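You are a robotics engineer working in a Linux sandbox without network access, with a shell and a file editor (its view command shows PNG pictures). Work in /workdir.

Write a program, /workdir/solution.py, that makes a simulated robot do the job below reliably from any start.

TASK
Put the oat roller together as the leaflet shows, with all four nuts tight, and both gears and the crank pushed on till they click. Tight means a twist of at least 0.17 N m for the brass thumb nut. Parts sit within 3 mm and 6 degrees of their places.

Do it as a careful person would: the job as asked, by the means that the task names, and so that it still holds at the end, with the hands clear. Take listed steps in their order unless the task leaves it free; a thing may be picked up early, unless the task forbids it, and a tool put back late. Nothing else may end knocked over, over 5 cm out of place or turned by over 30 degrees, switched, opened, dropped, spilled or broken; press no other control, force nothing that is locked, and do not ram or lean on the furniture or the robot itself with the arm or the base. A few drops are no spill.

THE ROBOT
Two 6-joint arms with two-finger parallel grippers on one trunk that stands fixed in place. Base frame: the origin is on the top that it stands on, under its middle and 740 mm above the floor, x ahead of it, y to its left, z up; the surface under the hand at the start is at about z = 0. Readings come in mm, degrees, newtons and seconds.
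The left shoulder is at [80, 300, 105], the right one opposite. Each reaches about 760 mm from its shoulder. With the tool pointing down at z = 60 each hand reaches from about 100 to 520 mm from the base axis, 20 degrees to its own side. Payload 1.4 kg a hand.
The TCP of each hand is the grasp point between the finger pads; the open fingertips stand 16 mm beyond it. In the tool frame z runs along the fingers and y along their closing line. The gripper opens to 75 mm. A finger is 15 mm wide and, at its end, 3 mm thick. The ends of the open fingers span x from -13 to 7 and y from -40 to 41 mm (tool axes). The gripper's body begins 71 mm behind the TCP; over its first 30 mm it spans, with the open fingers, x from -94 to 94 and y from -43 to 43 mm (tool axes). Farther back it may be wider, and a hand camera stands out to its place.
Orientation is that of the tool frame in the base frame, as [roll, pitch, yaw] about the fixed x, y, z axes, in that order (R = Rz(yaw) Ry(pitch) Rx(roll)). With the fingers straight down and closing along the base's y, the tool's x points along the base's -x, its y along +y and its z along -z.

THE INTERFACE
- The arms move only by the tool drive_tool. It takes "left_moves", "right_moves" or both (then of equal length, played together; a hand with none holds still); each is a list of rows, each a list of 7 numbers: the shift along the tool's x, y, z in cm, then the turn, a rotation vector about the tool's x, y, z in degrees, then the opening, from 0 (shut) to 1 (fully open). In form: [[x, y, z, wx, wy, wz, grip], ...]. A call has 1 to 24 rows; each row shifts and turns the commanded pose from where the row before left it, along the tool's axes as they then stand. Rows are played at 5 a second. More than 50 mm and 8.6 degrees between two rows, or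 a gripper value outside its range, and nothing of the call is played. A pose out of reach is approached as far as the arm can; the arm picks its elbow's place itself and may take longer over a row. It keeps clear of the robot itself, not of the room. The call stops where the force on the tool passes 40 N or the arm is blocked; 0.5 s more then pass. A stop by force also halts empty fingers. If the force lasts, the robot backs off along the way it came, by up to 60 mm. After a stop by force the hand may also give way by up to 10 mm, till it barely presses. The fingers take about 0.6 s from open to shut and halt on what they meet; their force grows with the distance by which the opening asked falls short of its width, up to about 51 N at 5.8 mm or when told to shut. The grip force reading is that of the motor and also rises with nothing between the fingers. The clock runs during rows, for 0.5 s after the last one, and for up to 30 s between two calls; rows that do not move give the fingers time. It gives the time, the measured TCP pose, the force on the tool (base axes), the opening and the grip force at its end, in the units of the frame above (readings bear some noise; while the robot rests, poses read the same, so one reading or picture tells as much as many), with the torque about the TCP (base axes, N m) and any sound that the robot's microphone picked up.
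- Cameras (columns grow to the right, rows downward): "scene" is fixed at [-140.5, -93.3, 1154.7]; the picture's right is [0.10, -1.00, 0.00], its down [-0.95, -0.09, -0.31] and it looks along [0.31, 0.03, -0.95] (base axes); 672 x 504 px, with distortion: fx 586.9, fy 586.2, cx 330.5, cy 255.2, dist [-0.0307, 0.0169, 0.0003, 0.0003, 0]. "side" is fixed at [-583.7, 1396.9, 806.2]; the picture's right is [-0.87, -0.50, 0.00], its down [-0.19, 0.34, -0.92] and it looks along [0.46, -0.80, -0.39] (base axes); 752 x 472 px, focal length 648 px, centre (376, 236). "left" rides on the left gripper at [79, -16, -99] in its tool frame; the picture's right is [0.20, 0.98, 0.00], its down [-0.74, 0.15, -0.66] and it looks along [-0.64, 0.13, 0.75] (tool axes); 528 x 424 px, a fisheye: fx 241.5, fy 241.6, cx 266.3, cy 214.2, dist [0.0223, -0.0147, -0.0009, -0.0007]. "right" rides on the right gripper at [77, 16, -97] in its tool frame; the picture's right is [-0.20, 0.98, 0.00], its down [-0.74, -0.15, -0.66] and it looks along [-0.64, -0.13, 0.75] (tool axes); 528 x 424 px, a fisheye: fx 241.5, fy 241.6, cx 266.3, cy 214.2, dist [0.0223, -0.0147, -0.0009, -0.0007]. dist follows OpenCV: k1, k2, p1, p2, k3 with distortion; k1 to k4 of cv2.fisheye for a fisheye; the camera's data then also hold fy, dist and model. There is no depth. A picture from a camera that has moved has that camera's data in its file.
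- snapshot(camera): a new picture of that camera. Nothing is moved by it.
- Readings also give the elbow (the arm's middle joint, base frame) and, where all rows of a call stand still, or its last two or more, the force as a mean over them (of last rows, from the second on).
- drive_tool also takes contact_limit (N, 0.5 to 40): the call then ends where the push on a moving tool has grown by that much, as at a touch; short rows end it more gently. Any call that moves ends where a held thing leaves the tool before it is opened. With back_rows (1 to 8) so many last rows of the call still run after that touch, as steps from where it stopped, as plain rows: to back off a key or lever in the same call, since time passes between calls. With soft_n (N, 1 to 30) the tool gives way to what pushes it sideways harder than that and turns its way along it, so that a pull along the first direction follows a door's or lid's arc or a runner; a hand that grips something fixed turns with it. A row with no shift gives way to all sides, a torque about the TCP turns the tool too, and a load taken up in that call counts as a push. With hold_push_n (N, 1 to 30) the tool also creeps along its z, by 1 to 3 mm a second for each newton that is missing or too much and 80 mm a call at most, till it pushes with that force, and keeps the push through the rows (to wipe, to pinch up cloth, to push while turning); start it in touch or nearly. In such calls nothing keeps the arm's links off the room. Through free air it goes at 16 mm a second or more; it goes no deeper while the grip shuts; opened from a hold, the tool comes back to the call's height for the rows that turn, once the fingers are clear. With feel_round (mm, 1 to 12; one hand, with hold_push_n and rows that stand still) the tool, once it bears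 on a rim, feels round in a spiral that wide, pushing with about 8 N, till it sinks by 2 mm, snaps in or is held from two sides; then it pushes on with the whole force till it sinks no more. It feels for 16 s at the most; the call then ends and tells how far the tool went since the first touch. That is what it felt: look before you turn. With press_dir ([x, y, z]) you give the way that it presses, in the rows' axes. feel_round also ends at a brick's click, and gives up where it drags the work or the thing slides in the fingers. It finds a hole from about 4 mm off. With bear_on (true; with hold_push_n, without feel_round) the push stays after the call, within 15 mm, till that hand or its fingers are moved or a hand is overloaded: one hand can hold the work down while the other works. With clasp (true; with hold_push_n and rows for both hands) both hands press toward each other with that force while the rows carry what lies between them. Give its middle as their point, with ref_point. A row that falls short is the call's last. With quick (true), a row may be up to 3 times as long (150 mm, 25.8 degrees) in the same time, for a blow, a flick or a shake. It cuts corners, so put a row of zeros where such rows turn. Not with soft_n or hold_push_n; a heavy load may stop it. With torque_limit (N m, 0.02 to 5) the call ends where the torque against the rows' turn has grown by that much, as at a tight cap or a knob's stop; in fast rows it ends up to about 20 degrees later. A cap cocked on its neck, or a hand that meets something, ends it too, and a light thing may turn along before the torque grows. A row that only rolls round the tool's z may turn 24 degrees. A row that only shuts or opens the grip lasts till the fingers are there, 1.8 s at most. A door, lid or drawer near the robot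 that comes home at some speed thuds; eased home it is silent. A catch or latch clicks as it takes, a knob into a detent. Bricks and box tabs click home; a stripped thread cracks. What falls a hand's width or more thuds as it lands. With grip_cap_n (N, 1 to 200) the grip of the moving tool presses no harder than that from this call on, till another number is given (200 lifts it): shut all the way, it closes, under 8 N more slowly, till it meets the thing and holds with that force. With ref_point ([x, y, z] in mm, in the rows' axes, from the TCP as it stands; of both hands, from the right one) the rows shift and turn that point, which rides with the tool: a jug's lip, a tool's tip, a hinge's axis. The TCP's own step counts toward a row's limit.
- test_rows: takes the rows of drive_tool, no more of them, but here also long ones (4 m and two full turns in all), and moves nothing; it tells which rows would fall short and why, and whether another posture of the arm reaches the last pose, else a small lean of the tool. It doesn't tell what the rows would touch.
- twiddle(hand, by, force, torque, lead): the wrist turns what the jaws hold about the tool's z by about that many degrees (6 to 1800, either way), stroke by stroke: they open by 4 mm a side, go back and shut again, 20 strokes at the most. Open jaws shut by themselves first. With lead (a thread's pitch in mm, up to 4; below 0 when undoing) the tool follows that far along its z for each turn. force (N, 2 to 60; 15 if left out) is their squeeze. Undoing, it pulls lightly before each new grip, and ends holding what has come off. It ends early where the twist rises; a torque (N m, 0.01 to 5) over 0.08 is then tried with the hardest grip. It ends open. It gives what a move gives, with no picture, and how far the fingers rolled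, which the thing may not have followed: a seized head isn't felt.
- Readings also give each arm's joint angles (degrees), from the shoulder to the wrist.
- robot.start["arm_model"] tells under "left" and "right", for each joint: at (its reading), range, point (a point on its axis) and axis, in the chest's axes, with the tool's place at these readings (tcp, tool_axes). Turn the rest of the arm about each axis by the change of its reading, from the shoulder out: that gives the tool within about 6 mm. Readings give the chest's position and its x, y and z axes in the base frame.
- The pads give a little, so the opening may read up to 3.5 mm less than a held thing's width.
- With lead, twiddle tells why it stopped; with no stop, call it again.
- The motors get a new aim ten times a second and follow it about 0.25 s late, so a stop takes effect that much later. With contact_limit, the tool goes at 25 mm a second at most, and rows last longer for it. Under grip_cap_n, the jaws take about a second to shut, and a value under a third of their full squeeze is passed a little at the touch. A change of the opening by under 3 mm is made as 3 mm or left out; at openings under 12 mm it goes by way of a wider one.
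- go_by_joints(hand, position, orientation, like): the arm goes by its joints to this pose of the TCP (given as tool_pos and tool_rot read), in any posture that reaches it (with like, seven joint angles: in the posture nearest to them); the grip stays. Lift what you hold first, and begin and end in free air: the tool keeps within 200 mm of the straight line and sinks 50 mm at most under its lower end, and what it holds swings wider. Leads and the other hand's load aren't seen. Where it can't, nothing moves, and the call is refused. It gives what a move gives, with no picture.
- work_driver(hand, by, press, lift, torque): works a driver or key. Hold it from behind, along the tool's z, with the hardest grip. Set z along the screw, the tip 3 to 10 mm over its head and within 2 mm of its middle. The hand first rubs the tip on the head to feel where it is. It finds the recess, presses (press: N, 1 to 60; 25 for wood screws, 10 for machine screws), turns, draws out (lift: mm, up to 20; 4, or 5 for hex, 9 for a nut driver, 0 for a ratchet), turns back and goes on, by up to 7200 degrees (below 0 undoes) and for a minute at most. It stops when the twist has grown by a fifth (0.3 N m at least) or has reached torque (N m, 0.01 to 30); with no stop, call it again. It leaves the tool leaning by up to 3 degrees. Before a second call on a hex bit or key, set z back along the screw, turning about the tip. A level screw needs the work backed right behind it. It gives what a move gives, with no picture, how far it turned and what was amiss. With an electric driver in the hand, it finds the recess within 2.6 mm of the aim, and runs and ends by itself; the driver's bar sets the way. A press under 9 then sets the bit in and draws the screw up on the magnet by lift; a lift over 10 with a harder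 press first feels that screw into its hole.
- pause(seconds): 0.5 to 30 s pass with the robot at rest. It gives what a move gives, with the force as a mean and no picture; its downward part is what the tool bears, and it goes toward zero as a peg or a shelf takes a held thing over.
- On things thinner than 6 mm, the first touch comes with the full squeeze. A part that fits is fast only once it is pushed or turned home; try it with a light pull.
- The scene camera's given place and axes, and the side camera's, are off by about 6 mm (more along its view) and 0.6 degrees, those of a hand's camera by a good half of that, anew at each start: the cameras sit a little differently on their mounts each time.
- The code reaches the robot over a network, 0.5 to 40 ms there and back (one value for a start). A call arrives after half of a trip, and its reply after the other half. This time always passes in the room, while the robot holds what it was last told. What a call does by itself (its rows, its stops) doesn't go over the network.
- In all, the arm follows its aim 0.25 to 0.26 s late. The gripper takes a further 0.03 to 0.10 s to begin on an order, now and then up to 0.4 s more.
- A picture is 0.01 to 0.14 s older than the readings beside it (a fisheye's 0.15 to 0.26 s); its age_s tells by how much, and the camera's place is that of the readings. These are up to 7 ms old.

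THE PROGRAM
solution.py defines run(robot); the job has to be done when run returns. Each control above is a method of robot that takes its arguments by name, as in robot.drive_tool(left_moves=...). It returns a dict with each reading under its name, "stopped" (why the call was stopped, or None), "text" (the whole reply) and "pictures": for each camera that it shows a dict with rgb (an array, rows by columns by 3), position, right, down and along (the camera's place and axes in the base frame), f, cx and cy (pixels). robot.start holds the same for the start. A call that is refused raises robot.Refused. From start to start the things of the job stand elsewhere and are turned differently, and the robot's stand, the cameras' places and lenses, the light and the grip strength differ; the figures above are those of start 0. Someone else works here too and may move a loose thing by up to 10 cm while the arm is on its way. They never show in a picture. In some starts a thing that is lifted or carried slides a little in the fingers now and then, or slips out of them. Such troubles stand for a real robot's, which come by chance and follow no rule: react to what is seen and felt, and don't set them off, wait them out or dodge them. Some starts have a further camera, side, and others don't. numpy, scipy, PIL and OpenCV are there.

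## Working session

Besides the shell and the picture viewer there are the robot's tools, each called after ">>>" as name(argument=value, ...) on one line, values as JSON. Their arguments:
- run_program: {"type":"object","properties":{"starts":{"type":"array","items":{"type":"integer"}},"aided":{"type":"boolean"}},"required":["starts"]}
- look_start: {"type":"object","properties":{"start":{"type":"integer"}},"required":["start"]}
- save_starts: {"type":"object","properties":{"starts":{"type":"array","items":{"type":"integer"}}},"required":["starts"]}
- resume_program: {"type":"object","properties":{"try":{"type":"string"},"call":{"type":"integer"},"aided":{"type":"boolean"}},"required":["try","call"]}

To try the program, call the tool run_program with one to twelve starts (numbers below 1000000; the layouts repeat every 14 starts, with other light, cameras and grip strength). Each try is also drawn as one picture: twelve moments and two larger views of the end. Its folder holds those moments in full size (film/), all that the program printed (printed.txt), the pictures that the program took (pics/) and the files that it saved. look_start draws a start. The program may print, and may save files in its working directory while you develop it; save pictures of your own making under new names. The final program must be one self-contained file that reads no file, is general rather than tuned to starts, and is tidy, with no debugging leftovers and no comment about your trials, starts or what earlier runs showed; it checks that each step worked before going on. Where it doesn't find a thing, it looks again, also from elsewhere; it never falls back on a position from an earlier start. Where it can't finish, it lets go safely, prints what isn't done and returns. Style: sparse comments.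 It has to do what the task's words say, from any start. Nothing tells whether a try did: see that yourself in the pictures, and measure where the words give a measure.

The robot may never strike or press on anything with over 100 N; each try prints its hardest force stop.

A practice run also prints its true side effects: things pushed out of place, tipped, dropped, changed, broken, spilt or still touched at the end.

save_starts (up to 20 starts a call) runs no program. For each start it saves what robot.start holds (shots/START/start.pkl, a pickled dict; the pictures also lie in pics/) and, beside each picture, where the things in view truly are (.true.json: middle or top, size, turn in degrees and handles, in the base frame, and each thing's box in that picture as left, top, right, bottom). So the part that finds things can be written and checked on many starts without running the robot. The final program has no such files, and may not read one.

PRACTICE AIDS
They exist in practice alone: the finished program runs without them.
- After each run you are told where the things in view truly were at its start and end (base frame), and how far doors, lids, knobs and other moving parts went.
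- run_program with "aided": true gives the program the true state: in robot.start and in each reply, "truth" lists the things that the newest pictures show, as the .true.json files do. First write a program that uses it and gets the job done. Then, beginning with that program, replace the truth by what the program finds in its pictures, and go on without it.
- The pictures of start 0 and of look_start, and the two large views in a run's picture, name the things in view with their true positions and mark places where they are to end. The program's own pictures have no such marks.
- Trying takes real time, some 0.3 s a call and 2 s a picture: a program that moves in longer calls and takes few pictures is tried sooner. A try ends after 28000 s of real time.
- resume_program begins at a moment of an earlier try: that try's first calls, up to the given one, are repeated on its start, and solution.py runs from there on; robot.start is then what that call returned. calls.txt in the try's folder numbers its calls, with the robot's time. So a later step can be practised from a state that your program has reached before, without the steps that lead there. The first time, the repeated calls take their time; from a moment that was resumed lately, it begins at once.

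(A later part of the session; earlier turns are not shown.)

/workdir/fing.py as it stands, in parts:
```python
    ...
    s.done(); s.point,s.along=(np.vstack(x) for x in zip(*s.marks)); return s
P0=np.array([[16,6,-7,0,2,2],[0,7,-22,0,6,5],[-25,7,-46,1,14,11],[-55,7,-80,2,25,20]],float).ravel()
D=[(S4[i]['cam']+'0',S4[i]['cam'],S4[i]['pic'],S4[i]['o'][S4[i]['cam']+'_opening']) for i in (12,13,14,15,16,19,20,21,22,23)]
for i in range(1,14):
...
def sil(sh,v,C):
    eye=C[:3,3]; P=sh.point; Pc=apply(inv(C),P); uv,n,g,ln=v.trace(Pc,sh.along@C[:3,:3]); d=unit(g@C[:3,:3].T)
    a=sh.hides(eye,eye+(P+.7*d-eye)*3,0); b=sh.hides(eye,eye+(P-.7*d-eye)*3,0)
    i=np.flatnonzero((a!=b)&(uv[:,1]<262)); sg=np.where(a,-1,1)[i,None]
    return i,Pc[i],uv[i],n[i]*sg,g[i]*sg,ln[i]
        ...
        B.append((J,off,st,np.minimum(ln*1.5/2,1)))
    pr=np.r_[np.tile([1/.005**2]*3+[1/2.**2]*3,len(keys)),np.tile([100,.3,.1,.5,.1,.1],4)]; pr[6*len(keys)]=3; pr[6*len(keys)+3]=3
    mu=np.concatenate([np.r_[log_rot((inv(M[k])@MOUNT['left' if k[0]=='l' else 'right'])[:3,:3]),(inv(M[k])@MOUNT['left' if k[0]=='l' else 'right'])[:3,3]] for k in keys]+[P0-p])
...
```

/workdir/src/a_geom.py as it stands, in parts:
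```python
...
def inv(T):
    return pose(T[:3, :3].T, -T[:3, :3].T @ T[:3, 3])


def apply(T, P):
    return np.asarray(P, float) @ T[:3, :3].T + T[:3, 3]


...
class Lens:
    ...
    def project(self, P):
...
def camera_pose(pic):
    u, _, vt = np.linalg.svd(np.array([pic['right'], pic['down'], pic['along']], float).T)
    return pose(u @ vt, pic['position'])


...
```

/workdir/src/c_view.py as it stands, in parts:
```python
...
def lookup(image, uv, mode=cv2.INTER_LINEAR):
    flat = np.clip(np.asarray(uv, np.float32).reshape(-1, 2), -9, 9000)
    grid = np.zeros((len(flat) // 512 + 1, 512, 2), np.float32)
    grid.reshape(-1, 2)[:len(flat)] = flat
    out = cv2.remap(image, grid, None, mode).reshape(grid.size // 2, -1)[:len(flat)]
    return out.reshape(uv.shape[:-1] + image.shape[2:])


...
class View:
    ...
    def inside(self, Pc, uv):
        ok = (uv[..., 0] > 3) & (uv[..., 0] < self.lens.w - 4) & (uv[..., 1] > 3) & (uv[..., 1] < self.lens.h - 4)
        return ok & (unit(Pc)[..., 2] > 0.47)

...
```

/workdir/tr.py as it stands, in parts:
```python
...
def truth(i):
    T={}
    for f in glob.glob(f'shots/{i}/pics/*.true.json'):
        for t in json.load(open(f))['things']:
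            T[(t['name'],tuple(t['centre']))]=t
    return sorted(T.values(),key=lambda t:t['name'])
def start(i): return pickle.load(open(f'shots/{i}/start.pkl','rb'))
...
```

View /workdir/v/a.png

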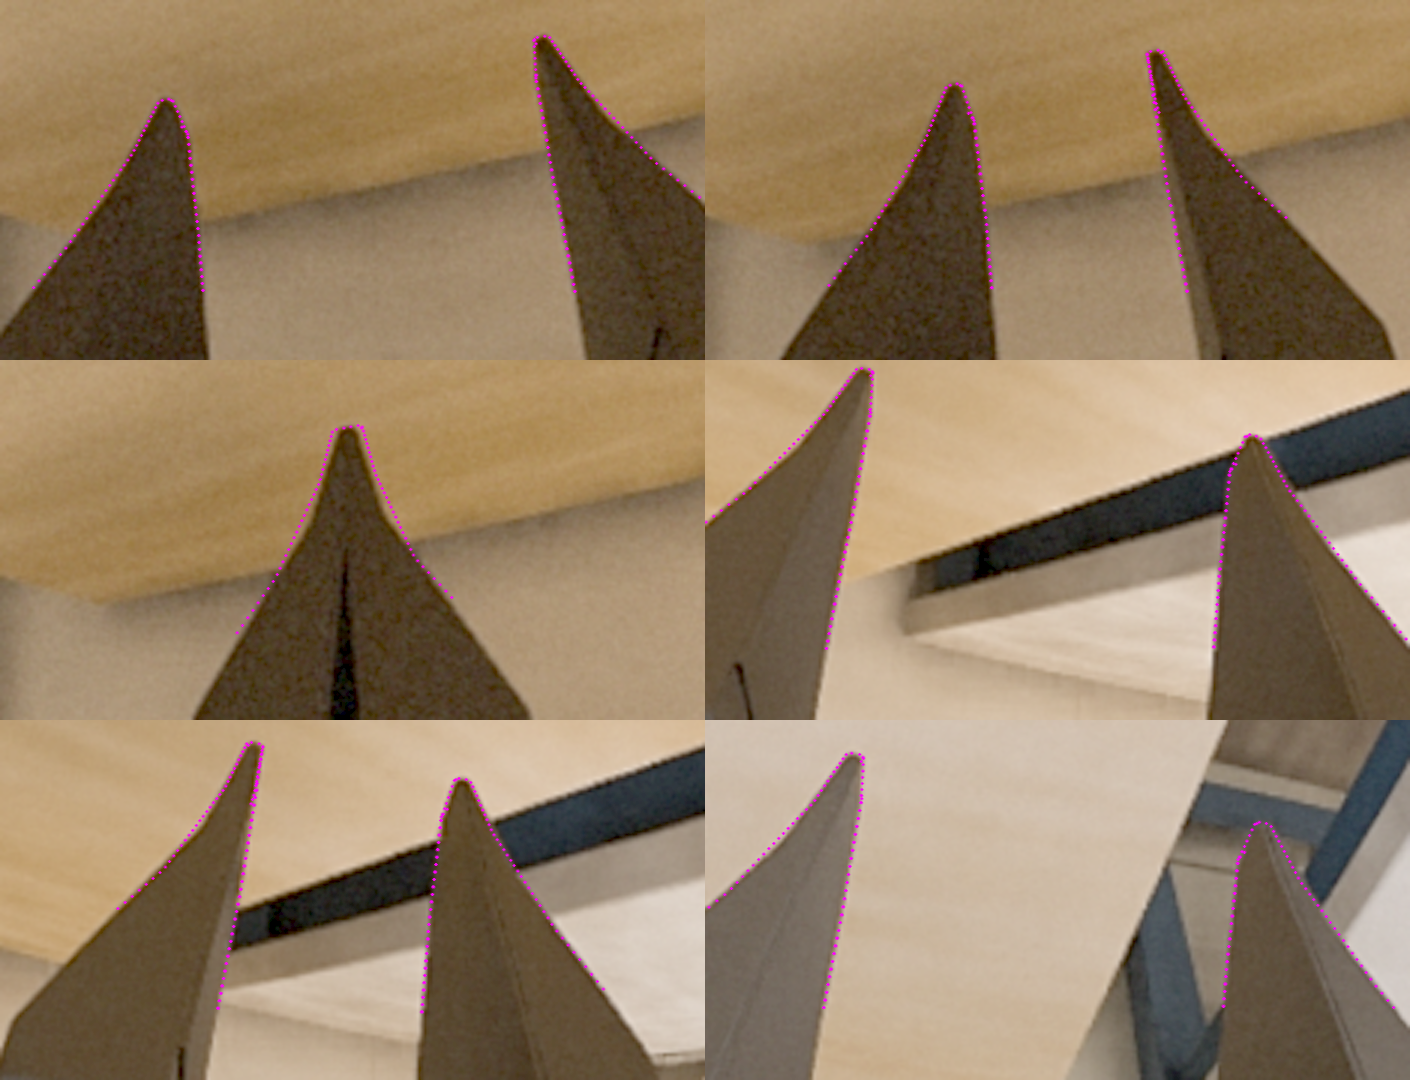

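```bash
cd /workdir; sed -i 's/for i in (12,13,14,15,16,19,20,21,22,23)/for i in (12,13,14,15,17,19,20,21,22,24)/; s/\[-25,7,-46,1,14,11\],\[-55,7,-80,2,25,20\]/[-31,7,-47,1.6,12,3],[-60,6,-80,3,31,15]/; s/np.tile(\[100,.3,.1,.5,.1,.1\],4)/np.tile([10,.3,.1,.5,.1,.1],4)/; s/uv\[:,1\]<262/uv[:,1]<275/; s/1\/2.\*\*2\]\*3/1\/2.**2]*2+[1\/4.5**2]/' fing.py; python3 fing.py
cat > col.py <<'E'
exec(open('ba_lib.py').read()); exec(open('src/c_view.py').read()); np.set_printoptions(suppress=True,linewidth=200)
for i in range(14):
    o=start(i); print(i,end=' ')
    for c in ('scene','left','right'):
        im=o['pictures'][c]['rgb'].reshape(-1,3).astype(float)
        p=o['pictures'][c]; L=Lens(p); C=camera_pose(p)
        P=np.array([t['centre'] for t in truth(i)]); P=np.vstack([P+d for d in np.random.randn(40,3)*60]); P[:,2]=0
        Pc=apply(inv(C),P); uv=L.project(Pc); v=View(p); ok=v.inside(Pc,uv)
        print(np.median(lookup(v.rgb,uv[ok]),0).round(),round(v.floor,1),end='  ')
    print()
E
python3 col.py
```

```text
[0.96 0.99 0.97 0.88 0.97 0.83 0.87 0.85 0.76 0.85 0.94 0.96 0.81 0.85 0.79 0.91 0.7  0.91 0.71 0.95 0.96 0.73 0.94 0.91 0.89 0.75 0.89 0.94 0.93 0.91 0.91 0.58 0.93 0.89 0.78 0.94]
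[[ 15.4   5.5  -5.    0.1   3.1   4.9]
 [ -0.1   5.7 -18.4  -0.    5.4   5. ]
 [-30.6   6.5 -46.1   2.   14.5   3. ]
 [-60.    6.1 -80.    3.6  27.9  15. ]]
[-0.    0.03  0.06 -0.26  0.04 -0.73] [0.09 0.09 0.15 1.44 1.78 4.57]
[ 0.   0.   0.2 -1.1  2.2 -2.8] [ 0.2  0.1 -0.1 -0.6 -2.  -8.1]
0 [151. 115.  76.] 3.7  [165. 126.  84.] 3.1  [118.  85.  49.] 3.5  
1 [176. 154. 126.] 3.5  [178. 140. 106.] 3.5  [174. 150. 121.] 3.3  
2 [181. 154. 122.] 2.9  [166. 141. 115.] 2.9  [172. 137.  99.] 3.1  
3 [152. 117.  79.] 3.3  [166. 130.  93.] 2.9  [130. 101.  69.] 2.7  
4 [157. 124.  86.] 3.1  [170. 132.  91.] 3.7  [149. 112.  73.] 2.9  
5 [182. 147. 110.] 3.2  [171. 139. 102.] 2.8  [207. 154. 107.] 2.9  
6 [161. 130.  98.] 2.8  [159. 125.  88.] 3.1  [127. 108.  84.] 3.5  
7 [172. 141. 110.] 3.3  [178. 145. 113.] 2.8  [151. 127.  98.] 3.2  
8 [149. 116.  80.] 2.7  [175. 140.  98.] 3.2  [63. 55. 38.] 2.7  
9 [164. 134.  94.] 3.3  [167. 130.  89.] 2.7  [154. 115.  69.] 3.7  
10 [177. 138.  99.] 2.9  [136. 103.  68.] 2.8  [134.  98.  66.] 2.8  
11 [160. 128.  93.] 3.5  [185. 143. 101.] 2.7  [74. 63. 45.] 3.3  
12 [158. 128.  92.] 2.7  [187. 147. 105.] 3.6  [115.  82.  53.] 2.8  
13 [167. 131.  96.] 2.7  [134. 104.  69.] 3.7  [119.  89.  62.] 3.1  
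```

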